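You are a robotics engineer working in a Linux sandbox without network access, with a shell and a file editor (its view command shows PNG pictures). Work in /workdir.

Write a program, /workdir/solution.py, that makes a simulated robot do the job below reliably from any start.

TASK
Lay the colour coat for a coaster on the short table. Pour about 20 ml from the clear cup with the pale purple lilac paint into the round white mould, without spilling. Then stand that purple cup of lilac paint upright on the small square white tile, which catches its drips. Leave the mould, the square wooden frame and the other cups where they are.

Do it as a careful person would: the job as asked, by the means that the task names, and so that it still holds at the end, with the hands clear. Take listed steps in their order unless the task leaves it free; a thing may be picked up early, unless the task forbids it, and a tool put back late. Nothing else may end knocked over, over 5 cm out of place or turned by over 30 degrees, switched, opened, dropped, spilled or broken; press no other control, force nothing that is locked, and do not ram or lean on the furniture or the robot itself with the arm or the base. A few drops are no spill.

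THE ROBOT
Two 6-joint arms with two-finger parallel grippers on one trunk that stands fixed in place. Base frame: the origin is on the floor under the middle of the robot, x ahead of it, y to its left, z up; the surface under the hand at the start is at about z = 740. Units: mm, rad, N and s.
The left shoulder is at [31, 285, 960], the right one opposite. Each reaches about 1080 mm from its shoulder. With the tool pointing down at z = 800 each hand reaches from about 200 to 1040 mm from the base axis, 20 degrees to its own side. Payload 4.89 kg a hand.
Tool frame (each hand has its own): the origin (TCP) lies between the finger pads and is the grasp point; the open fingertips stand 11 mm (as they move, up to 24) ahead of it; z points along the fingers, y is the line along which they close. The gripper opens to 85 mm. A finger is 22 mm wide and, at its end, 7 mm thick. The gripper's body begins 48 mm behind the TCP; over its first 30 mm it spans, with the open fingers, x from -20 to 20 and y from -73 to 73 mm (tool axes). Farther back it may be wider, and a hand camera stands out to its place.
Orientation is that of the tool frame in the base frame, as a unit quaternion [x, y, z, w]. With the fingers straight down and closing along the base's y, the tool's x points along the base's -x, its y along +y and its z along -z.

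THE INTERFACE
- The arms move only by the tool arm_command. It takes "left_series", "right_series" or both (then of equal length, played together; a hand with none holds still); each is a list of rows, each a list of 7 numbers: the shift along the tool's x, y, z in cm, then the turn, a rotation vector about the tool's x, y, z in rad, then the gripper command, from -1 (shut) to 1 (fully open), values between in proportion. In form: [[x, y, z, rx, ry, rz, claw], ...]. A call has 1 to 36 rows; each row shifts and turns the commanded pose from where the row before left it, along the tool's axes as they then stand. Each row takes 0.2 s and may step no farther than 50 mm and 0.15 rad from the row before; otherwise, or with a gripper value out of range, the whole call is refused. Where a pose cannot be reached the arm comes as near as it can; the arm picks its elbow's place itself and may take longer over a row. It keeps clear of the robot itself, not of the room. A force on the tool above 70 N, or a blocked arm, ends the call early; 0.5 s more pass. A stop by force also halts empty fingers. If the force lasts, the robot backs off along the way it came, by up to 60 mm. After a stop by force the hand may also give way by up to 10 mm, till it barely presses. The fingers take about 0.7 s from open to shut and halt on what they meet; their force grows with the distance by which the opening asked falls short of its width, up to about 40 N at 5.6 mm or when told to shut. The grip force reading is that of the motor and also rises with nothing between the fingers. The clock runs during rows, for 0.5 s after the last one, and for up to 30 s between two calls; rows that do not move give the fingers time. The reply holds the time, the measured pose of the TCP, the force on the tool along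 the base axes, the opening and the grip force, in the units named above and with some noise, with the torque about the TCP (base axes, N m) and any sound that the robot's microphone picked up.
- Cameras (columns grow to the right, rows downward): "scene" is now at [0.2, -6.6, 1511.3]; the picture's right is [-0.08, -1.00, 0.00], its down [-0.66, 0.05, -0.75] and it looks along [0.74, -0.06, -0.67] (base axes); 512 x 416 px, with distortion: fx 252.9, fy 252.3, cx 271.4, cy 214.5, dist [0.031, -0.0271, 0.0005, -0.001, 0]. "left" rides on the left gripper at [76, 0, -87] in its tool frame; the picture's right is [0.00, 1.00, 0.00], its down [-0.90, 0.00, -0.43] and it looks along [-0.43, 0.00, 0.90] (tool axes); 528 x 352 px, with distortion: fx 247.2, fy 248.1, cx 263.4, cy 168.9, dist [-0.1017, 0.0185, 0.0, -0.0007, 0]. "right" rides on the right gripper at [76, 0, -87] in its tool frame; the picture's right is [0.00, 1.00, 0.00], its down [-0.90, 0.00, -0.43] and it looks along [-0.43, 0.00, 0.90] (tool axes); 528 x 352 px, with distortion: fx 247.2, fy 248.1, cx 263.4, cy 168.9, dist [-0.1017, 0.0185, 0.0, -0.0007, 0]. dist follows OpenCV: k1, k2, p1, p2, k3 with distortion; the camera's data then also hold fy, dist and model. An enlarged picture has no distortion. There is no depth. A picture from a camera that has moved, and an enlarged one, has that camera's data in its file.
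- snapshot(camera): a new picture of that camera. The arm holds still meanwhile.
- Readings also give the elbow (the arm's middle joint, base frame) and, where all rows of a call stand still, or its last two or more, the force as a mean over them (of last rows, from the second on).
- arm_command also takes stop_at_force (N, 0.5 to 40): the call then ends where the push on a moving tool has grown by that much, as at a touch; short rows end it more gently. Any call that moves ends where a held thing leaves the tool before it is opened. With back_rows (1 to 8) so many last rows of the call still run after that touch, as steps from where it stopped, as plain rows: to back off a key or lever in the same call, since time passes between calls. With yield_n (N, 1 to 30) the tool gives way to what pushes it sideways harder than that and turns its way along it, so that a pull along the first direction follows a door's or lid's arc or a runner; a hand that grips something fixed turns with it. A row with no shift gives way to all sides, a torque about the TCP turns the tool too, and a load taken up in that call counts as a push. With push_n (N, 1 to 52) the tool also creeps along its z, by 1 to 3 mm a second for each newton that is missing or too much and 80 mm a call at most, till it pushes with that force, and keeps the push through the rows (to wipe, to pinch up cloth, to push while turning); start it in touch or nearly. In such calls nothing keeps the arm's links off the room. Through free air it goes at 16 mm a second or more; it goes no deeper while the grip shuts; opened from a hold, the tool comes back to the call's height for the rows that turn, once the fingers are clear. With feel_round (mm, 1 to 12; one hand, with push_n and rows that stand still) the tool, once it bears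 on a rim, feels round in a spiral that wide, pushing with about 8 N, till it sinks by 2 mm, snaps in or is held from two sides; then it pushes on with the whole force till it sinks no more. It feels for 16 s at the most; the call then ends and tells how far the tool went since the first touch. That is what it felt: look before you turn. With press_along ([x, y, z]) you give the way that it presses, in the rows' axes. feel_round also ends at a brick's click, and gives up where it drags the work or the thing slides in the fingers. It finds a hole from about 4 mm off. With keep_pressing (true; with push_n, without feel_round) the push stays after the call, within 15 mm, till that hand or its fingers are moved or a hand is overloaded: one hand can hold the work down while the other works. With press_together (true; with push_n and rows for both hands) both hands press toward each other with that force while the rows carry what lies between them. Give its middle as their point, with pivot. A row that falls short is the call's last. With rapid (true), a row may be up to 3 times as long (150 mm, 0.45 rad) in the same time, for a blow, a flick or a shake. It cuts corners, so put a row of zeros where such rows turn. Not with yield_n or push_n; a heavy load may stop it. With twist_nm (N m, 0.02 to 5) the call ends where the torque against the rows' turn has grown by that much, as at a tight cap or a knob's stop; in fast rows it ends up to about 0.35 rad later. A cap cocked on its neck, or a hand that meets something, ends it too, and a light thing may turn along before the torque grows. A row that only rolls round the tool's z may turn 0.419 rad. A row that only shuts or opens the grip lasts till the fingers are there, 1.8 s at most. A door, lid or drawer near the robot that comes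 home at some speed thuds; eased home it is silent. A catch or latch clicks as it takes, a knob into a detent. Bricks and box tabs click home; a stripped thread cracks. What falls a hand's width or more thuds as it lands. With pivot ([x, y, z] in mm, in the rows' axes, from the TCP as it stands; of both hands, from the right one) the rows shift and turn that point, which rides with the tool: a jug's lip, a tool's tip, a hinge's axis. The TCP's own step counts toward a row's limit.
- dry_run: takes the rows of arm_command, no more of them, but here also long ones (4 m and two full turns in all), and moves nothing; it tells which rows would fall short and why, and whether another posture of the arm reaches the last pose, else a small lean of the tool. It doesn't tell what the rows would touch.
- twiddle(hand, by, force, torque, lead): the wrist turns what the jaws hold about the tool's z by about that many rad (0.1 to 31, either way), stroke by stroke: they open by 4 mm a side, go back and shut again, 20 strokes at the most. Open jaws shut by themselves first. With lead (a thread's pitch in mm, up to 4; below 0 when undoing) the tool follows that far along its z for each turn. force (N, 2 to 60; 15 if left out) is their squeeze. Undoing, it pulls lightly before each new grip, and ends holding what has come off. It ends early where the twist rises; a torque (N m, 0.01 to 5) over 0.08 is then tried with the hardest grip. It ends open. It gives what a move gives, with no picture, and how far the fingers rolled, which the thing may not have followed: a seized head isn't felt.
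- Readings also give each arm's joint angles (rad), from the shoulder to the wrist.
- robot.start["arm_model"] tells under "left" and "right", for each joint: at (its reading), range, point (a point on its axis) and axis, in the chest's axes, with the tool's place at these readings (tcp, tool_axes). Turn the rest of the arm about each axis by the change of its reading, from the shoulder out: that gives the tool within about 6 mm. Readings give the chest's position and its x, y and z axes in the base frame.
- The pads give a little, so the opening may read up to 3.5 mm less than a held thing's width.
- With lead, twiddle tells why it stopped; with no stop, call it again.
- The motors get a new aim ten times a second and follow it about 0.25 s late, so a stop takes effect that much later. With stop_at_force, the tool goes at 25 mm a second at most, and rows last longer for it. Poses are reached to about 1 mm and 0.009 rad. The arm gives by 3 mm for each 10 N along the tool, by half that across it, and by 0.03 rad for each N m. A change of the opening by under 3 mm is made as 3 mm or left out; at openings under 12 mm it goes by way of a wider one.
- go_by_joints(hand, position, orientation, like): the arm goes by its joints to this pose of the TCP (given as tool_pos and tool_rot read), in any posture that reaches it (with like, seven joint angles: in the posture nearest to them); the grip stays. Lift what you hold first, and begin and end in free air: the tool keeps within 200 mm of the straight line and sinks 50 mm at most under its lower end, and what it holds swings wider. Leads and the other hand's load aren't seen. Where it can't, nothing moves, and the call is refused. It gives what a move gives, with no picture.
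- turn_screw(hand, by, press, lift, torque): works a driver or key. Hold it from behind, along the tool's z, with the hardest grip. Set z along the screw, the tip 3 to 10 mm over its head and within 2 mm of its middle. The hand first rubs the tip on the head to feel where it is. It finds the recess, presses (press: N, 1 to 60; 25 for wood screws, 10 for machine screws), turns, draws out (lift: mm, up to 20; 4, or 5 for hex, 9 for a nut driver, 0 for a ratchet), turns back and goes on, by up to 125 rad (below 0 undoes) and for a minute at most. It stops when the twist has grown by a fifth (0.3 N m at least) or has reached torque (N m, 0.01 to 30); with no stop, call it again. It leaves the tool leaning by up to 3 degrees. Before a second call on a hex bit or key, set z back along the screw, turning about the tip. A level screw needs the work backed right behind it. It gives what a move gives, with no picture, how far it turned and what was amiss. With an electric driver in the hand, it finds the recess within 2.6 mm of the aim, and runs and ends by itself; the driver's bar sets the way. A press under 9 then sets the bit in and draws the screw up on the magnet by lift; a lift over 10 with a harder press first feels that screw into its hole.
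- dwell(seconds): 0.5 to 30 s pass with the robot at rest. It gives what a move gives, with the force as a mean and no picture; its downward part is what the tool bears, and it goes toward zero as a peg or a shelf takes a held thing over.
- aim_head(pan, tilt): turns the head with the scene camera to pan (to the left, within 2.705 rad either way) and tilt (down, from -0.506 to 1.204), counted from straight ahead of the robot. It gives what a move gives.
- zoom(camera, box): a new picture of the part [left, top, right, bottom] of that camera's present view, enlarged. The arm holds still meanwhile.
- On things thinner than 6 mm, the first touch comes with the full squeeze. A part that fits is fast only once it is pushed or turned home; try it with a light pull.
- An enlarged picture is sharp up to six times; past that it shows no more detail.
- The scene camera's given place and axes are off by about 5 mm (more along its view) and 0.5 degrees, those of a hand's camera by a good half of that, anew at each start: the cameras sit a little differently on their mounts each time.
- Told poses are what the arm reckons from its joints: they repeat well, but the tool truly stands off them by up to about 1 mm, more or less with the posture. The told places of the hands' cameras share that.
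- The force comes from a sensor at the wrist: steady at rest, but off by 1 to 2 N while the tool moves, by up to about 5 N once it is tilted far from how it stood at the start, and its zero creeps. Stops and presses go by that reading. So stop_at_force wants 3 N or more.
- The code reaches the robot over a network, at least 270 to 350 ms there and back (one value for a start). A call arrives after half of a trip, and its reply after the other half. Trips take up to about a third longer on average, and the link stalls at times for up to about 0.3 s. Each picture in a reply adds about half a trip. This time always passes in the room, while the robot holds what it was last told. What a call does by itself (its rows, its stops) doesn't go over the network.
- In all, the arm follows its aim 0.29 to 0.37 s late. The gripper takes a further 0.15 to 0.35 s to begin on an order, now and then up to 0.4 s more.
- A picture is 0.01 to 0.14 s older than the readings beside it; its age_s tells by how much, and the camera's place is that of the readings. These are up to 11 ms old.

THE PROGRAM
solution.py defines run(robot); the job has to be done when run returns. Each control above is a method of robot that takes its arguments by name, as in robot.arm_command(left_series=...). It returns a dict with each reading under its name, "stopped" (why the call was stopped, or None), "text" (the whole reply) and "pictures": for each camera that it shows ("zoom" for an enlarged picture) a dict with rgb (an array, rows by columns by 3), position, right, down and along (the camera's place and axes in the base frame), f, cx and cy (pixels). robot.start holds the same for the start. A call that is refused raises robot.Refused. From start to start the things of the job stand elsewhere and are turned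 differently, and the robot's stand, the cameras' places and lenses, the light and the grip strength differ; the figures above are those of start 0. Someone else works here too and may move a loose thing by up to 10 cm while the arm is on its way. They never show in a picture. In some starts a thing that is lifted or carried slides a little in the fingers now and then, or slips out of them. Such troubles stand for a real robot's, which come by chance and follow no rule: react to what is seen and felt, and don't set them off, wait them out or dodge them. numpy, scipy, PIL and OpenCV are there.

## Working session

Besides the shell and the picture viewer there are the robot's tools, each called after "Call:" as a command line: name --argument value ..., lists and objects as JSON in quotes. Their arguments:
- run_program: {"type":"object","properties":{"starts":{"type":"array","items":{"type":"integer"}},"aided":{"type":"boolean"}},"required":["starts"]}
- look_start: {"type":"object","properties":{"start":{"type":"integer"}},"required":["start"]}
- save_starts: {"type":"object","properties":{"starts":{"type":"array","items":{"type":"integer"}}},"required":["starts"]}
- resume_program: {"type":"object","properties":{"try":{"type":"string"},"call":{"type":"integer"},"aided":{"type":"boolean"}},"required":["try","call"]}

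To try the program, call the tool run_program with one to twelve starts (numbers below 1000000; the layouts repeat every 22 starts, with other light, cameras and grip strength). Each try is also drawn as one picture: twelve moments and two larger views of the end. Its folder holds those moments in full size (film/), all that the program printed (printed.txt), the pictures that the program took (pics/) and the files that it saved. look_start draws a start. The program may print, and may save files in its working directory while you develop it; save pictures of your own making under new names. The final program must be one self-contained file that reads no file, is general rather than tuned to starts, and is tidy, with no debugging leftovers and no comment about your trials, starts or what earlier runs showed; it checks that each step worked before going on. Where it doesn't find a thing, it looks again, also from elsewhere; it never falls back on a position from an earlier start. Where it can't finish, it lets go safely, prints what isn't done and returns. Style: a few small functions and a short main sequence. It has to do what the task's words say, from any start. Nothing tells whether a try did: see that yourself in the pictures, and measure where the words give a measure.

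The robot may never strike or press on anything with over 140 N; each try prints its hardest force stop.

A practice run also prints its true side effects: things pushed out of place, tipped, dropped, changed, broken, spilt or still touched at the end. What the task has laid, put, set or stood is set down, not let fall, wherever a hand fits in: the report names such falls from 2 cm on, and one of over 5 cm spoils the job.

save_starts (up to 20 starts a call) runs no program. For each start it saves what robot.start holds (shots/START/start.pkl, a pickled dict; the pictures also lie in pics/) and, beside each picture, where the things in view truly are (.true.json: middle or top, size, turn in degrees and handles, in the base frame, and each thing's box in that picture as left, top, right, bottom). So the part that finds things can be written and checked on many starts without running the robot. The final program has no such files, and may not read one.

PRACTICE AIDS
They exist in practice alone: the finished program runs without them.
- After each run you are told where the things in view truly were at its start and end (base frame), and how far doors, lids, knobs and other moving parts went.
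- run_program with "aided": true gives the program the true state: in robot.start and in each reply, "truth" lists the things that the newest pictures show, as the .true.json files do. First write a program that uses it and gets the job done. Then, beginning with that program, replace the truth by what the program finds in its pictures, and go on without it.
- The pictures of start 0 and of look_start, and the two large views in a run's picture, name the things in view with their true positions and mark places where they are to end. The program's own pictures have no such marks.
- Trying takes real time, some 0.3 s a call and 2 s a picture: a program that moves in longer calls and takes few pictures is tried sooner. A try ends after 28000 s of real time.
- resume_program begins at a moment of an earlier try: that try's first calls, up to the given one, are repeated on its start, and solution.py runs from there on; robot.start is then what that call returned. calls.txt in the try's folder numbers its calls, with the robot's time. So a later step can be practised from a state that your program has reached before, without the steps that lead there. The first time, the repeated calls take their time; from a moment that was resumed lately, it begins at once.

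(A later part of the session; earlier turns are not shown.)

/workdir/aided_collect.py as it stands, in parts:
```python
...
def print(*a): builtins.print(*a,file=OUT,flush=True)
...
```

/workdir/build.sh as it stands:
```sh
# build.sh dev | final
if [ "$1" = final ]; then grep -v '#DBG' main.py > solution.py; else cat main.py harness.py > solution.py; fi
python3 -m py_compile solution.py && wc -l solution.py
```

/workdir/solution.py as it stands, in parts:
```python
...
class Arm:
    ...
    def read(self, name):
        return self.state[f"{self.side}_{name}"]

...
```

Call:
run_program --starts '[55,39,24]'

```text
start 55: the program ran to its end; ended at 173 s after 102 calls; force stops 0; side effects: none; picture: runs/036_start55/film.png
truly, at the start (base frame, mm): paint cup middle [655.0, -115.0, 783.0], turned -162.0 degrees; coaster mold middle [770.0, 65.0, 752.0], turned -90.0 degrees; ceramic tile middle [1065.0, 94.0, 743.0], turned -175.0 degrees; paint cup middle [838.0, -331.0, 783.0], turned 9.0 degrees; paint cup middle [842.0, -263.0, 783.0], turned -25.0 degrees; paint cup middle [863.0, -189.0, 783.0], turned -141.0 degrees; painting on push pins middle [818.0, 334.0, 764.0], turned -90.0 degrees; paint cup middle [913.0, -352.0, 783.0], turned 83.0 degrees; painting on push pins middle [799.0, -536.0, 764.0], turned -90.0 degrees; paint cup middle [933.0, -176.0, 783.0], turned -38.0 degrees; paint cup middle [956.0, -246.0, 783.0], turned -105.0 degrees; unpinned stretcher frame middle [770.0, 65.0, 749.0], turned -90.0 degrees; paint cup middle [1000.0, -348.0, 783.0], turned 135.0 degrees; paint cup middle [958.0, -105.0, 783.0], turned -163.0 degrees; paint cup middle [1002.0, -172.0, 783.0], turned 14.0 degrees
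truly, at the end (base frame, mm): paint cup middle [1060.0, 95.0, 790.0], turned -161.0 degrees; coaster mold middle [770.0, 65.0, 752.0], turned -90.0 degrees; ceramic tile middle [1065.0, 94.0, 743.0], turned -175.0 degrees; painting on push pins middle [799.0, -536.0, 764.0], turned -90.0 degrees; painting on push pins middle [818.0, 334.0, 764.0], turned -90.0 degrees; paint cup middle [838.0, -331.0, 783.0], turned 9.0 degrees; paint cup middle [842.0, -263.0, 783.0], turned -25.0 degrees
Poured about 18.9 ml; the cup stands on the tile.
2.8/0.0 21.3/18.9

start 39: the program ran to its end; ended at 175 s after 102 calls; force stops 0; side effects: none; picture: runs/036_start39/film.png
truly, at the start (base frame, mm): paint cup middle [721.0, -273.0, 783.0], turned 134.0 degrees; coaster mold middle [770.0, 15.0, 752.0], turned -90.0 degrees; ceramic tile middle [985.0, 48.0, 743.0], turned 0.0 degrees; paint cup middle [842.0, -313.0, 783.0], turned -25.0 degrees; paint cup middle [863.0, -239.0, 783.0], turned -141.0 degrees; paint cup middle [838.0, -381.0, 783.0], turned 9.0 degrees; painting on push pins middle [818.0, 284.0, 764.0], turned -90.0 degrees; unpinned stretcher frame middle [770.0, 15.0, 749.0], turned -90.0 degrees; paint cup middle [933.0, -226.0, 783.0], turned -38.0 degrees; paint cup middle [913.0, -402.0, 783.0], turned 83.0 degrees; paint cup middle [956.0, -296.0, 783.0], turned -105.0 degrees; paint cup middle [958.0, -155.0, 783.0], turned -163.0 degrees; painting on push pins middle [799.0, -586.0, 764.0], turned -90.0 degrees; paint cup middle [1002.0, -222.0, 783.0], turned 14.0 degrees
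truly, at the end (base frame, mm): paint cup middle [982.0, 48.0, 790.0], turned 148.0 degrees; coaster mold middle [770.0, 15.0, 752.0], turned -90.0 degrees; ceramic tile middle [985.0, 48.0, 743.0], turned 0.0 degrees; painting on push pins middle [799.0, -586.0, 764.0], turned -90.0 degrees; paint cup middle [838.0, -381.0, 783.0], turned 9.0 degrees; painting on push pins middle [818.0, 284.0, 764.0], turned -90.0 degrees; paint cup middle [842.0, -313.0, 783.0], turned -25.0 degrees
Poured about 18.6 ml; the cup stands on the tile.
1.0/0.0 18.4/18.6

start 24: the program ran to its end; ended at 185 s after 116 calls; force stops 0; side effects: none; picture: runs/036_start24/film.png
truly, at the start (base frame, mm): paint cup middle [795.0, -84.0, 783.0], turned -35.0 degrees; coaster mold middle [820.0, 115.0, 752.0], turned -90.0 degrees; ceramic tile middle [1024.0, 128.0, 743.0], turned 161.0 degrees; painting on push pins middle [868.0, 383.0, 764.0], turned -90.0 degrees; paint cup middle [892.0, -213.0, 783.0], turned -25.0 degrees; paint cup middle [888.0, -281.0, 783.0], turned 9.0 degrees; paint cup middle [914.0, -139.0, 783.0], turned -141.0 degrees; unpinned stretcher frame middle [820.0, 115.0, 749.0], turned -90.0 degrees; paint cup middle [963.0, -302.0, 783.0], turned 83.0 degrees; painting on push pins middle [849.0, -486.0, 764.0], turned -90.0 degrees
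truly, at the end (base frame, mm): paint cup middle [1021.0, 128.0, 790.0], turned -20.0 degrees; coaster mold middle [820.0, 115.0, 752.0], turned -90.0 degrees; ceramic tile middle [1024.0, 128.0, 743.0], turned 161.0 degrees; painting on push pins middle [849.0, -486.0, 764.0], turned -90.0 degrees; painting on push pins middle [868.0, 383.0, 764.0], turned -90.0 degrees
Poured about 19.5 ml; the cup stands on the tile.
0.8/0.0 19.2/19.5
```

```bash
cd /workdir; for r in 55 39 24; do echo == $r; grep -E "fallen|STOPPED.*held" -A1 runs/036_start$r/out.txt | grep -vE "^--|flow|find" | cut -c1-110; done
```

```text
== 55
[16 33s] STOPPED row 4 (left hand): the held thing left the tool; 
[18 35s] held [ 4.6  0.8 -1.7] [1.1 0.2] V 42.5 q 0.52 (59.7, 11.1) None
== 39
== 24
```

```bash
cd /workdir; sh build.sh final; python3 - <<'E'
import ast,re
src=open('solution.py').read(); t=ast.parse(src)
names=set()
for n in ast.walk(t):
    if isinstance(n,(ast.FunctionDef,ast.ClassDef)): names.add(n.name)
for n in t.body:
    if isinstance(n,ast.Assign):
        for x in ast.walk(n.targets[0]):
            if isinstance(x,ast.Name): names.add(x.id)
print('unused',[n for n in names if len(re.findall(r'\b'+n+r'\b',src))<2])
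print(sorted([(n.end_lineno-n.lineno+1,n.name) for n in ast.walk(t) if isinstance(n,ast.FunctionDef)])[-6:])
E
sed -n '/^def best_heading/,$p' solution.py
```

```text
764 solution.py
unused ['run']
[(17, 'run_paint'), (18, 'pour'), (22, 'find_fallen_cup'), (23, 'gather_up'), (23, 'pick_up'), (25, 'cup_outline')]
def best_heading(arm, table, place):
    """The heading that leaves the hand room and reach at a place, and its merit."""
    def merit(heading):
        room = table.room(place + HAND_OUTLINE @ rotation(heading * UP).T)
        return min(room, 35) - 5 * abs(heading) - 2 * max(arm.overreach(place, facing(heading)) + 20, 0)

    heading = max(arm.bearing(place) + np.array([0, -5, 5, -10, 10, -20, 20]) * DEG, key=merit)
    return heading, merit(heading)


def carry(arm, table, foot, heading):
    """Take the upright cup to a place: low over the table, or over the other cups where they are in the way."""
    start, start_heading = arm.cup_foot(), arm.heading()
    if apart(start, foot) > 15:
        swept = [start + s * (foot - start) + HAND_OUTLINE @ rotation((s * heading + (1 - s) * start_heading) * UP).T
                 for s in np.linspace(0, 1, 20)]
        height = CARRY_Z if table.room(swept) > 15 and start[2] < OVER_CUPS_Z - 15 else OVER_CUPS_Z
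        for place, course in ((start, start_heading), (foot, heading)):
            if abs(place[2] - height) > 15:
                arm.bring(np.r_[place[:2], height], course)
    arm.bring(foot, heading)


def home_in(arm, table, name, go_to):
    """Go to a thing and look, until it is where it is expected. If the hand does not see it, look from elsewhere."""
    for _ in range(6):
        expected = table.places[name]
        go_to(expected)
        if not table.spot(arm.look(expected, 85), name, expected, (50, 50)):
            table.survey([name])
            go_to(table.places[name])
        if apart(table.places[name], expected) < 18:
            return
    raise Unfinished(f"could not close in on the {name}")


# ---------------------------------------------------------------- the steps

def choose_arm(table):
    """The arm with the most room and reach at the cup and at the tile."""
    places = table.places["cup"], table.places["tile"]
    return max(table.arms, key=lambda arm: sum(best_heading(arm, table, place)[1] for place in places))


def pick_up(arm, table):
    """Slide the open fingers round the cup, watching that it stays put, then grip it."""
    def stand_off(cup, back):
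        turn = facing(best_heading(arm, table, cup)[0])
        arm.move(cup + GRIP_H * UP - back * turn[:, 2], turn)

    def closes_in(back):
        cup = table.places["cup"]
        stand_off(cup, back)
        if table.spot(arm.look(cup + 15 * UP, 50), "cup", cup, (15, 15)) and apart(table.places["cup"], cup) < 6:
            return True
        stand_off(cup, 140)
        return False

    for _ in range(4):
        home_in(arm, table, "cup", lambda cup: stand_off(cup, 140))
        if closes_in(70) and closes_in(0):
            if arm.squeeze(GRIP_FORCE) and arm.see_cup(ground=table.places["cup"][2]):
                if table.full is None:
                    table.home, table.full = table.places["cup"], arm.paint
                return
            arm.release()
    raise Unfinished("could not grip the cup")


def look_round(arm, near):
    """Three close pictures of a place, from different sides."""
    for swing, dip in ((-25, 55), (25, 55), (0, 80)):
        turn = facing(arm.bearing(near) + swing * DEG, dip * DEG)
        arm.move(*arm.within_reach(near - 170 * turn[:, 2], turn))
        yield arm.look(near, 100)


def gather_up(arm, table):
    """Take the cup from where it left the hand, however it lies, and turn it upright; False if it is not there."""
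    near = np.r_[arm.left_at[:2], CARRY_Z]
    foot, axis = find_fallen_cup(list(look_round(arm, near)), near)
    if foot is None:
        return False
    grip, lean, heading = foot + GRIP_H * axis, np.arccos(axis[2]), best_heading(arm, table, foot)[0]
    if lean < 30 * DEG:
        (place, turn), dips = arm.within_reach(grip, facing(heading)), ()
    else:       # from above, across its length
        place, turn, dips = grip, facing(np.arctan2(axis[1], axis[0]), min(45 * DEG + lean, 105 * DEG)), (90, 45)
    for back in (130, 20, 0):
        arm.move(place - back * turn[:, 2], turn)
    if not arm.squeeze(GRIP_FORCE):
        arm.release()
        raise StartOver("the fingers missed it")
    arm.foot, arm.axis = turn.T @ (foot - place), turn.T @ axis
    above = np.r_[(place + 20 * axis)[:2], CARRY_Z + GRIP_H + 10]
    for turn in (turn, *(facing(heading, dip * DEG) for dip in dips)):
        arm.move(*arm.within_reach(above, turn))
    if not arm.see_cup():
        raise StartOver("it is not seen in the hand")
    return True


def pouring_pose(arm, aim, tilt):
    """The pose with the cup tipped between its far side and a finger, and its lip over the aim."""
    heading = arm.bearing(aim) - arm.sign * 30 * DEG
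    outward = way(heading - arm.sign * 60 * DEG)
    tip = rotation(np.cross(UP, outward) * tilt)
    lip = aim + max(14 + (RIM_H + 12) * np.cos(tilt) - 10 * np.sin(tilt), 34) * UP
    return arm.holding(lip - tip @ (32 * outward + RIM_H * UP), heading, tip)


def watch_mould(arm, watcher, table):
    """Bring the cup and the free hand's camera over the mould; give a function that tells the paint in the mould."""
    def go_to(mould):
        if apart(arm.cup_foot(), mould) > 55:
            watcher.draw_aside()
        carry(arm, table, mould + [-20, 25 * arm.sign, 48], 0.0)
        watcher.move(mould + [0, 155 * watcher.sign, 265], facing(-watcher.sign * 90 * DEG, 90 * DEG))

    home_in(watcher, table, "mould", go_to)
    mould, view = table.places["mould"], watcher.view()
    seen = find(watcher.look(mould, 62, view), "mould", mould, (15, 15))
    return lambda: see_puddle(watcher.look(mould, 62, view), seen)


def tip_to(arm, aim, tilt):
    """Turn the cup about its lip to this tilt; False if that was cut short."""
    now = np.arccos(min((arm.pose()[1] @ arm.axis)[2], 1.0))
    rows = 1 + int(abs(tilt - now) / (3 * DEG))
    return arm.follow([pouring_pose(arm, aim, now + (tilt - now) * s) for s in eased(rows)])


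def run_paint(arm, table, puddle, seen, steepest):
    """Tip the cup a little further whenever the flow slackens, until the puddle has grown by what is missing."""
    aim = mould = table.places["mould"]
    tilt, unseen = tilt_leaving(table.full - seen) - 4 * DEG, table.poured - seen
    arm.move(*pouring_pose(arm, aim, 0.0))
    while tilt < steepest and table.poured < WANTED - RUN_ON and tip_to(arm, aim, tilt):
        before, (seen, offset) = seen, puddle()
        if seen is None:
            break
        table.poured = seen + unseen
        slack, step = (1.4, 0.8) if table.poured < WANTED - RUN_ON - 4 else (0.5, 0.5)
        if seen - before < slack:
            tilt += step * DEG
        if 0.5 < seen < 8:
            aim = mould + np.clip(aim - mould - 0.3 * offset, -14, 14)      # keep the puddle off the mould's wall
    if not any(tip_to(arm, aim, 0.0) for _ in range(3)):
        raise Unfinished("could not turn the cup upright")


def pour(arm, table):
    """Pour under the free hand's camera, then check the amount by the puddle and by the level in the cup."""
    watcher = next(other for other in table.arms if other is not arm)
    for go in range(6):
        puddle = watch_mould(arm, watcher, table)
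        seen, _ = puddle()
        if seen is None:
            continue
        if arm.paint and (go or table.poured):
            table.poured = np.clip(seen, table.full - arm.paint - 5, table.full - arm.paint + 5)
        else:
            table.poured = seen
        if table.poured >= ENOUGH:
            return watcher.draw_aside()
        if not arm.paint or arm.slide() > MOST_SLIDE:
            raise StartOver("it has slid too far to be poured from")
        run_paint(arm, table, puddle, seen, tilt_leaving(table.full - WANTED) + (4 + 2 * go) * DEG)
    raise Unfinished("could not pour enough")


def set_down(arm, table, place):
    """Lower the cup until it is felt to stand on a place, then let go. A touch that comes early is tried again."""
    heading = best_heading(arm, table, place)[0]
    carry(arm, table, place + 25 * UP, heading)
    for _ in range(3):
        heights = np.arange(arm.cup_foot()[2] - place[2] - 2, -9, -2)
        arm.play([arm.holding(place + height * UP, heading) for height in heights], stop_at_force=4)
        if arm.cup_foot()[2] < place[2] + 3:
            break
    arm.release()


def stand_on_tile(arm, table):
    """Stand the cup on the tile and see that it is there."""
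    def hover(tile):
        heading = best_heading(arm, table, tile)[0]
        carry(arm, table, tile - 40 * way(heading) + 38 * UP, heading)

    home_in(arm, table, "tile", hover)
    tile = table.places["tile"]
    place, turn = arm.holding(tile, best_heading(arm, table, tile)[0])
    if apart(place + turn @ arm.foot, tile) > 20:
        raise StartOver("this arm does not reach the tile")
    set_down(arm, table, tile)
    pic = arm.look(tile, 85)
    seen = all(table.spot(pic, name, tile, (50, 50)) for name in ("tile", "cup"))
    if not seen or apart(table.places["cup"], table.places["tile"]) > TILE_HALF - FLOOR_R:
        raise StartOver("it is not seen wholly on the tile")


def let_go(table):
    """Stand a held cup back where it was taken from and clear the hands."""
    for arm in sorted(table.arms, key=lambda arm: arm.foot is not None):
        try:
            if arm.foot is not None:
                set_down(arm, table, table.home)
                arm.left_at = None
            arm.draw_aside()
        except (Unfinished, StartOver, table.robot.Refused) as trouble:
            print(f"Trouble while clearing the {arm.side} hand: {trouble}.")


def do_job(table):
    arm = table.arms[0]
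    for _ in range(8):
        try:
            if arm.left_at is None or not gather_up(arm, table):
                table.survey(["cup", "mould", "tile"])
                arm = choose_arm(table)
                pick_up(arm, table)
            if table.poured < ENOUGH:
                pour(arm, table)
            stand_on_tile(arm, table)
            return arm.draw_aside()
        except StartOver as reason:
            print(f"Picking the cup up again: {reason}.")
            let_go(table)
    raise Unfinished("the cup would not stay in the hand or on the tile")


def run(robot):
    table = Table(robot, [Arm(robot, "left"), Arm(robot, "right")])
    try:
        do_job(table)
        print(f"Poured about {table.poured:.1f} ml; the cup stands on the tile.")
        if table.poured > TOO_MUCH:
            print(f"Not done as asked: that is well over {WANTED:.0f} ml.")
    except (Unfinished, robot.Refused) as trouble:
        print(f"Not done: {trouble}. The mould holds about {table.poured:.0f} ml and the cup is not on the tile.")
        let_go(table)
```

Call:
run_program --starts '[207,208,209,210,211,212,213,214,215,216,217]'

```text
start 207: the program ran to its end; ended at 223 s after 128 calls; force stops 0; side effects: none; picture: runs/037_start207/film.png
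truly, at the start (base frame, mm): paint cup middle [766.0, -151.0, 783.0], turned -106.0 degrees; coaster mold middle [770.0, 15.0, 752.0], turned -90.0 degrees; ceramic tile middle [1040.0, -49.0, 743.0], turned -92.0 degrees; paint cup middle [842.0, -313.0, 783.0], turned -25.0 degrees; paint cup middle [838.0, -381.0, 783.0], turned 9.0 degrees; paint cup middle [863.0, -239.0, 783.0], turned -141.0 degrees; paint cup middle [913.0, -402.0, 783.0], turned 83.0 degrees; unpinned stretcher frame middle [770.0, 15.0, 749.0], turned -90.0 degrees; paint cup middle [933.0, -226.0, 783.0], turned -38.0 degrees; paint cup middle [956.0, -296.0, 783.0], turned -105.0 degrees; painting on push pins middle [818.0, 284.0, 764.0], turned -90.0 degrees; painting on push pins middle [799.0, -586.0, 764.0], turned -90.0 degrees; paint cup middle [958.0, -155.0, 783.0], turned -163.0 degrees; paint cup middle [1002.0, -222.0, 783.0], turned 14.0 degrees; paint cup middle [1000.0, -398.0, 783.0], turned 135.0 degrees
truly, at the end (base frame, mm): paint cup middle [1037.0, -50.0, 790.0], turned -93.0 degrees; coaster mold middle [770.0, 15.0, 752.0], turned -90.0 degrees; ceramic tile middle [1040.0, -49.0, 743.0], turned -92.0 degrees; painting on push pins middle [799.0, -586.0, 764.0], turned -90.0 degrees; paint cup middle [838.0, -381.0, 783.0], turned 9.0 degrees; painting on push pins middle [818.0, 284.0, 764.0], turned -90.0 degrees; paint cup middle [842.0, -313.0, 783.0], turned -25.0 degrees
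Poured about 19.9 ml; the cup stands on the tile.

start 208: the program ran to its end; ended at 180 s after 108 calls; force stops 0; side effects: none; picture: runs/037_start208/film.png
truly, at the start (base frame, mm): paint cup middle [788.0, -89.0, 783.0], turned 164.0 degrees; coaster mold middle [820.0, 115.0, 752.0], turned -90.0 degrees; ceramic tile middle [1047.0, 99.0, 743.0], turned 101.0 degrees; painting on push pins middle [868.0, 383.0, 764.0], turned -90.0 degrees; unpinned stretcher frame middle [820.0, 115.0, 749.0], turned -90.0 degrees
truly, at the end (base frame, mm): paint cup middle [1043.0, 98.0, 790.0], turned 171.0 degrees; coaster mold middle [820.0, 115.0, 752.0], turned -90.0 degrees; ceramic tile middle [1047.0, 99.0, 743.0], turned 101.0 degrees; painting on push pins middle [849.0, -486.0, 764.0], turned -90.0 degrees; painting on push pins middle [868.0, 383.0, 764.0], turned -90.0 degrees
Poured about 23.4 ml; the cup stands on the tile.

start 209: the program ran to its end; ended at 179 s after 112 calls; force stops 0; side effects: none; picture: runs/037_start209/film.png
truly, at the start (base frame, mm): paint cup middle [655.0, -115.0, 783.0], turned -162.0 degrees; coaster mold middle [770.0, 65.0, 752.0], turned -90.0 degrees; ceramic tile middle [1065.0, 94.0, 743.0], turned -175.0 degrees; painting on push pins middle [818.0, 334.0, 764.0], turned -90.0 degrees; paint cup middle [842.0, -263.0, 783.0], turned -25.0 degrees; paint cup middle [838.0, -331.0, 783.0], turned 9.0 degrees; paint cup middle [863.0, -189.0, 783.0], turned -141.0 degrees; unpinned stretcher frame middle [770.0, 65.0, 749.0], turned -90.0 degrees
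truly, at the end (base frame, mm): paint cup middle [1061.0, 95.0, 790.0], turned -156.0 degrees; coaster mold middle [770.0, 65.0, 752.0], turned -90.0 degrees; ceramic tile middle [1065.0, 94.0, 743.0], turned -175.0 degrees; painting on push pins middle [799.0, -536.0, 764.0], turned -90.0 degrees; painting on push pins middle [818.0, 334.0, 764.0], turned -90.0 degrees; paint cup middle [838.0, -331.0, 783.0], turned 9.0 degrees; paint cup middle [842.0, -263.0, 783.0], turned -25.0 degrees
Poured about 20.3 ml; the cup stands on the tile.

start 210: the program ran to its end; ended at 215 s after 121 calls; force stops 0; side effects: none; picture: runs/037_start210/film.png
truly, at the start (base frame, mm): paint cup middle [871.0, -145.0, 783.0], turned 1.0 degrees; coaster mold middle [820.0, 15.0, 752.0], turned -90.0 degrees; ceramic tile middle [995.0, -40.0, 743.0], turned 169.0 degrees; painting on push pins middle [868.0, 283.0, 764.0], turned -90.0 degrees; paint cup middle [892.0, -313.0, 783.0], turned -25.0 degrees; paint cup middle [888.0, -381.0, 783.0], turned 9.0 degrees; unpinned stretcher frame middle [820.0, 15.0, 749.0], turned -90.0 degrees; paint cup middle [913.0, -239.0, 783.0], turned -141.0 degrees; paint cup middle [963.0, -402.0, 783.0], turned 83.0 degrees; painting on push pins middle [849.0, -586.0, 764.0], turned -90.0 degrees
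truly, at the end (base frame, mm): paint cup middle [998.0, -53.0, 790.0], turned 3.0 degrees; coaster mold middle [820.0, 15.0, 752.0], turned -90.0 degrees; ceramic tile middle [995.0, -40.0, 743.0], turned 169.0 degrees; painting on push pins middle [849.0, -586.0, 764.0], turned -90.0 degrees; paint cup middle [888.0, -381.0, 783.0], turned 9.0 degrees
Poured about 20.1 ml; the cup stands on the tile.

start 211: the program ran to its end; ended at 185 s after 106 calls; force stops 0; side effects: none; picture: runs/037_start211/film.png
truly, at the start (base frame, mm): paint cup middle [726.0, -257.0, 783.0], turned -167.0 degrees; coaster mold middle [770.0, 65.0, 752.0], turned -90.0 degrees; ceramic tile middle [1031.0, 56.0, 743.0], turned 120.0 degrees; unpinned stretcher frame middle [770.0, 65.0, 749.0], turned -90.0 degrees; paint cup middle [842.0, -263.0, 783.0], turned -25.0 degrees; paint cup middle [838.0, -331.0, 783.0], turned 9.0 degrees; paint cup middle [863.0, -189.0, 783.0], turned -141.0 degrees; painting on push pins middle [818.0, 334.0, 764.0], turned -90.0 degrees; paint cup middle [933.0, -176.0, 783.0], turned -38.0 degrees; paint cup middle [913.0, -352.0, 783.0], turned 83.0 degrees
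truly, at the end (base frame, mm): paint cup middle [1029.0, 56.0, 790.0], turned -154.0 degrees; coaster mold middle [770.0, 65.0, 752.0], turned -90.0 degrees; ceramic tile middle [1031.0, 56.0, 743.0], turned 120.0 degrees; painting on push pins middle [799.0, -536.0, 764.0], turned -90.0 degrees; painting on push pins middle [818.0, 334.0, 764.0], turned -90.0 degrees; paint cup middle [838.0, -331.0, 783.0], turned 9.0 degrees; paint cup middle [842.0, -263.0, 783.0], turned -25.0 degrees
Poured about 20.6 ml; the cup stands on the tile.

start 212: the program ran to its end; ended at 194 s after 124 calls; force stops 0; side effects: none; picture: runs/037_start212/film.png
truly, at the start (base frame, mm): paint cup middle [640.0, -192.0, 783.0], turned 173.0 degrees; coaster mold middle [770.0, 65.0, 752.0], turned -90.0 degrees; ceramic tile middle [998.0, 97.0, 743.0], turned -50.0 degrees; paint cup middle [842.0, -263.0, 783.0], turned -25.0 degrees; paint cup middle [838.0, -331.0, 783.0], turned 9.0 degrees; paint cup middle [863.0, -189.0, 783.0], turned -141.0 degrees; painting on push pins middle [818.0, 334.0, 764.0], turned -90.0 degrees; unpinned stretcher frame middle [770.0, 65.0, 749.0], turned -90.0 degrees; paint cup middle [913.0, -352.0, 783.0], turned 83.0 degrees; painting on push pins middle [799.0, -536.0, 764.0], turned -90.0 degrees; paint cup middle [933.0, -176.0, 783.0], turned -38.0 degrees; paint cup middle [956.0, -246.0, 783.0], turned -105.0 degrees
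truly, at the end (base frame, mm): paint cup middle [993.0, 97.0, 790.0], turned -157.0 degrees; coaster mold middle [770.0, 65.0, 752.0], turned -90.0 degrees; ceramic tile middle [998.0, 97.0, 743.0], turned -50.0 degrees; painting on push pins middle [799.0, -536.0, 764.0], turned -90.0 degrees; painting on push pins middle [818.0, 334.0, 764.0], turned -90.0 degrees; paint cup middle [838.0, -331.0, 783.0], turned 9.0 degrees; paint cup middle [842.0, -263.0, 783.0], turned -25.0 degrees
Poured about 18.0 ml; the cup stands on the tile.

start 213: the program ran to its end; ended at 177 s after 103 calls; force stops 0; side effects: none; picture: runs/037_start213/film.png
truly, at the start (base frame, mm): paint cup middle [729.0, -127.0, 783.0], turned 156.0 degrees; coaster mold middle [770.0, 65.0, 752.0], turned -90.0 degrees; ceramic tile middle [1009.0, 38.0, 743.0], turned 179.0 degrees; painting on push pins middle [818.0, 334.0, 764.0], turned -90.0 degrees; paint cup middle [842.0, -263.0, 783.0], turned -25.0 degrees; paint cup middle [838.0, -331.0, 783.0], turned 9.0 degrees; paint cup middle [863.0, -189.0, 783.0], turned -141.0 degrees; unpinned stretcher frame middle [770.0, 65.0, 749.0], turned -90.0 degrees; paint cup middle [913.0, -352.0, 783.0], turned 83.0 degrees; paint cup middle [933.0, -176.0, 783.0], turned -38.0 degrees; paint cup middle [956.0, -246.0, 783.0], turned -105.0 degrees; painting on push pins middle [799.0, -536.0, 764.0], turned -90.0 degrees; paint cup middle [958.0, -105.0, 783.0], turned -163.0 degrees
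truly, at the end (base frame, mm): paint cup middle [1003.0, 36.0, 790.0], turned 176.0 degrees; coaster mold middle [770.0, 65.0, 752.0], turned -90.0 degrees; ceramic tile middle [1009.0, 38.0, 743.0], turned 179.0 degrees; painting on push pins middle [799.0, -536.0, 764.0], turned -90.0 degrees; painting on push pins middle [818.0, 334.0, 764.0], turned -90.0 degrees; paint cup middle [838.0, -331.0, 783.0], turned 9.0 degrees; paint cup middle [842.0, -263.0, 783.0], turned -25.0 degrees
Poured about 22.0 ml; the cup stands on the tile.

start 214: the program ran to its end; ended at 184 s after 106 calls; force stops 0; side effects: none; picture: runs/037_start214/film.png
truly, at the start (base frame, mm): paint cup middle [660.0, -178.0, 783.0], turned -130.0 degrees; coaster mold middle [770.0, 15.0, 752.0], turned -90.0 degrees; ceramic tile middle [995.0, 2.0, 743.0], turned 64.0 degrees; paint cup middle [842.0, -313.0, 783.0], turned -25.0 degrees; paint cup middle [838.0, -381.0, 783.0], turned 9.0 degrees; paint cup middle [863.0, -239.0, 783.0], turned -141.0 degrees; painting on push pins middle [818.0, 284.0, 764.0], turned -90.0 degrees; unpinned stretcher frame middle [770.0, 15.0, 749.0], turned -90.0 degrees; paint cup middle [913.0, -402.0, 783.0], turned 83.0 degrees; paint cup middle [933.0, -226.0, 783.0], turned -38.0 degrees; painting on push pins middle [799.0, -586.0, 764.0], turned -90.0 degrees
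truly, at the end (base frame, mm): paint cup middle [989.0, 2.0, 790.0], turned -132.0 degrees; coaster mold middle [770.0, 15.0, 752.0], turned -90.0 degrees; ceramic tile middle [995.0, 2.0, 743.0], turned 64.0 degrees; painting on push pins middle [799.0, -586.0, 764.0], turned -90.0 degrees; paint cup middle [838.0, -381.0, 783.0], turned 9.0 degrees; painting on push pins middle [818.0, 284.0, 764.0], turned -90.0 degrees; paint cup middle [842.0, -313.0, 783.0], turned -25.0 degrees
Poured about 19.5 ml; the cup stands on the tile.

start 215: the program ran to its end; ended at 174 s after 108 calls; force stops 0; side effects: none; picture: runs/037_start215/film.png
truly, at the start (base frame, mm): paint cup middle [721.0, -273.0, 783.0], turned 134.0 degrees; coaster mold middle [770.0, 15.0, 752.0], turned -90.0 degrees; ceramic tile middle [985.0, 48.0, 743.0], turned 0.0 degrees; painting on push pins middle [818.0, 284.0, 764.0], turned -90.0 degrees; unpinned stretcher frame middle [770.0, 15.0, 749.0], turned -90.0 degrees; paint cup middle [842.0, -313.0, 783.0], turned -25.0 degrees; paint cup middle [863.0, -239.0, 783.0], turned -141.0 degrees; paint cup middle [838.0, -381.0, 783.0], turned 9.0 degrees
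truly, at the end (base frame, mm): paint cup middle [982.0, 47.0, 790.0], turned 153.0 degrees; coaster mold middle [770.0, 15.0, 752.0], turned -90.0 degrees; ceramic tile middle [985.0, 48.0, 743.0], turned 0.0 degrees; painting on push pins middle [799.0, -586.0, 764.0], turned -90.0 degrees; paint cup middle [838.0, -381.0, 783.0], turned 9.0 degrees; painting on push pins middle [818.0, 284.0, 764.0], turned -90.0 degrees; paint cup middle [842.0, -313.0, 783.0], turned -25.0 degrees
Poured about 19.7 ml; the cup stands on the tile.

start 216: the program ran to its end; ended at 186 s after 110 calls; force stops 0; side effects: none; picture: runs/037_start216/film.png
truly, at the start (base frame, mm): paint cup middle [789.0, -247.0, 783.0], turned 45.0 degrees; coaster mold middle [820.0, 65.0, 752.0], turned -90.0 degrees; ceramic tile middle [1024.0, 76.0, 743.0], turned 84.0 degrees; painting on push pins middle [868.0, 333.0, 764.0], turned -90.0 degrees; unpinned stretcher frame middle [820.0, 65.0, 749.0], turned -90.0 degrees; paint cup middle [892.0, -263.0, 783.0], turned -25.0 degrees; paint cup middle [888.0, -331.0, 783.0], turned 9.0 degrees
truly, at the end (base frame, mm): paint cup middle [1019.0, 76.0, 790.0], turned 69.0 degrees; coaster mold middle [820.0, 65.0, 752.0], turned -90.0 degrees; ceramic tile middle [1024.0, 76.0, 743.0], turned 84.0 degrees; painting on push pins middle [849.0, -536.0, 764.0], turned -90.0 degrees; painting on push pins middle [868.0, 333.0, 764.0], turned -90.0 degrees
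Poured about 20.5 ml; the cup stands on the tile.

start 217: the program ran to its end; ended at 284 s after 161 calls; force stops 0; side effects: none; picture: runs/037_start217/film.png
truly, at the start (base frame, mm): paint cup middle [735.0, -206.0, 783.0], turned 64.0 degrees; coaster mold middle [770.0, 15.0, 752.0], turned -90.0 degrees; ceramic tile middle [952.0, -42.0, 743.0], turned -81.0 degrees; paint cup middle [838.0, -381.0, 783.0], turned 9.0 degrees; paint cup middle [842.0, -313.0, 783.0], turned -25.0 degrees; unpinned stretcher frame middle [770.0, 15.0, 749.0], turned -90.0 degrees; painting on push pins middle [818.0, 284.0, 764.0], turned -90.0 degrees; painting on push pins middle [799.0, -586.0, 764.0], turned -90.0 degrees; paint cup middle [863.0, -239.0, 783.0], turned -141.0 degrees
truly, at the end (base frame, mm): paint cup middle [944.0, -40.0, 790.0], turned 60.0 degrees; coaster mold middle [770.0, 15.0, 752.0], turned -90.0 degrees; ceramic tile middle [952.0, -42.0, 743.0], turned -81.0 degrees; painting on push pins middle [799.0, -586.0, 764.0], turned -90.0 degrees; paint cup middle [838.0, -381.0, 783.0], turned 9.0 degrees; painting on push pins middle [818.0, 284.0, 764.0], turned -90.0 degrees; paint cup middle [842.0, -313.0, 783.0], turned -25.0 degrees
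Picking the cup up again: it is not seen wholly on the tile.
Poured about 19.4 ml; the cup stands on the tile.
```

```bash
cd /workdir && wc -l solution.py && ls runs | tail -15 && cat runs/037_start217/printed.txt && ls runs/037_start217 runs/037_start217/pics | head -80
```

```text
764 solution.py
035_start26
036_start24
036_start39
036_start55
037_start207
037_start208
037_start209
037_start210
037_start211
037_start212
037_start213
037_start214
037_start215
037_start216
037_start217
Picking the cup up again: it is not seen wholly on the tile.
Poured about 19.4 ml; the cup stands on the tile.
runs/037_start217:
calls.txt
film
film.png
pics
printed.txt
solution.py

runs/037_start217/pics:
000_left.json
000_left.png
000_right.json
000_right.png
000_scene.json
000_scene.png
005_scene.json
005_scene.png
006_zoom.json
006_zoom.png
009_left.json
009_left.png
010_zoom.json
010_zoom.png
012_left.json
012_left.png
013_zoom.json
013_zoom.png
016_left.json
016_left.png
017_zoom.json
017_zoom.png
019_left.json
019_left.png
020_zoom.json
020_zoom.png
025_left.json
025_left.png
028_left.json
028_left.png
031_left.json
031_left.png
033_left.json
033_left.png
036_right.json
036_right.png
037_zoom.json
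037_zoom.png
039_left.json
039_left.png
042_left.json
042_left.png
044_left.json
044_left.png
047_right.json
047_right.png
048_zoom.json
048_zoom.png
049_right.json
049_right.png
050_zoom.json
050_zoom.png
051_zoom.json
051_zoom.png
056_zoom.json
056_zoom.png
058_zoom.json
058_zoom.png
060_zoom.json
060_zoom.png
063_zoom.json
063_zoom.png
065_zoom.json
065_zoom.png
067_zoom.json
067_zoom.png
070_zoom.json
070_zoom.png
072_zoom.json
072_zoom.png
074_zoom.json
```

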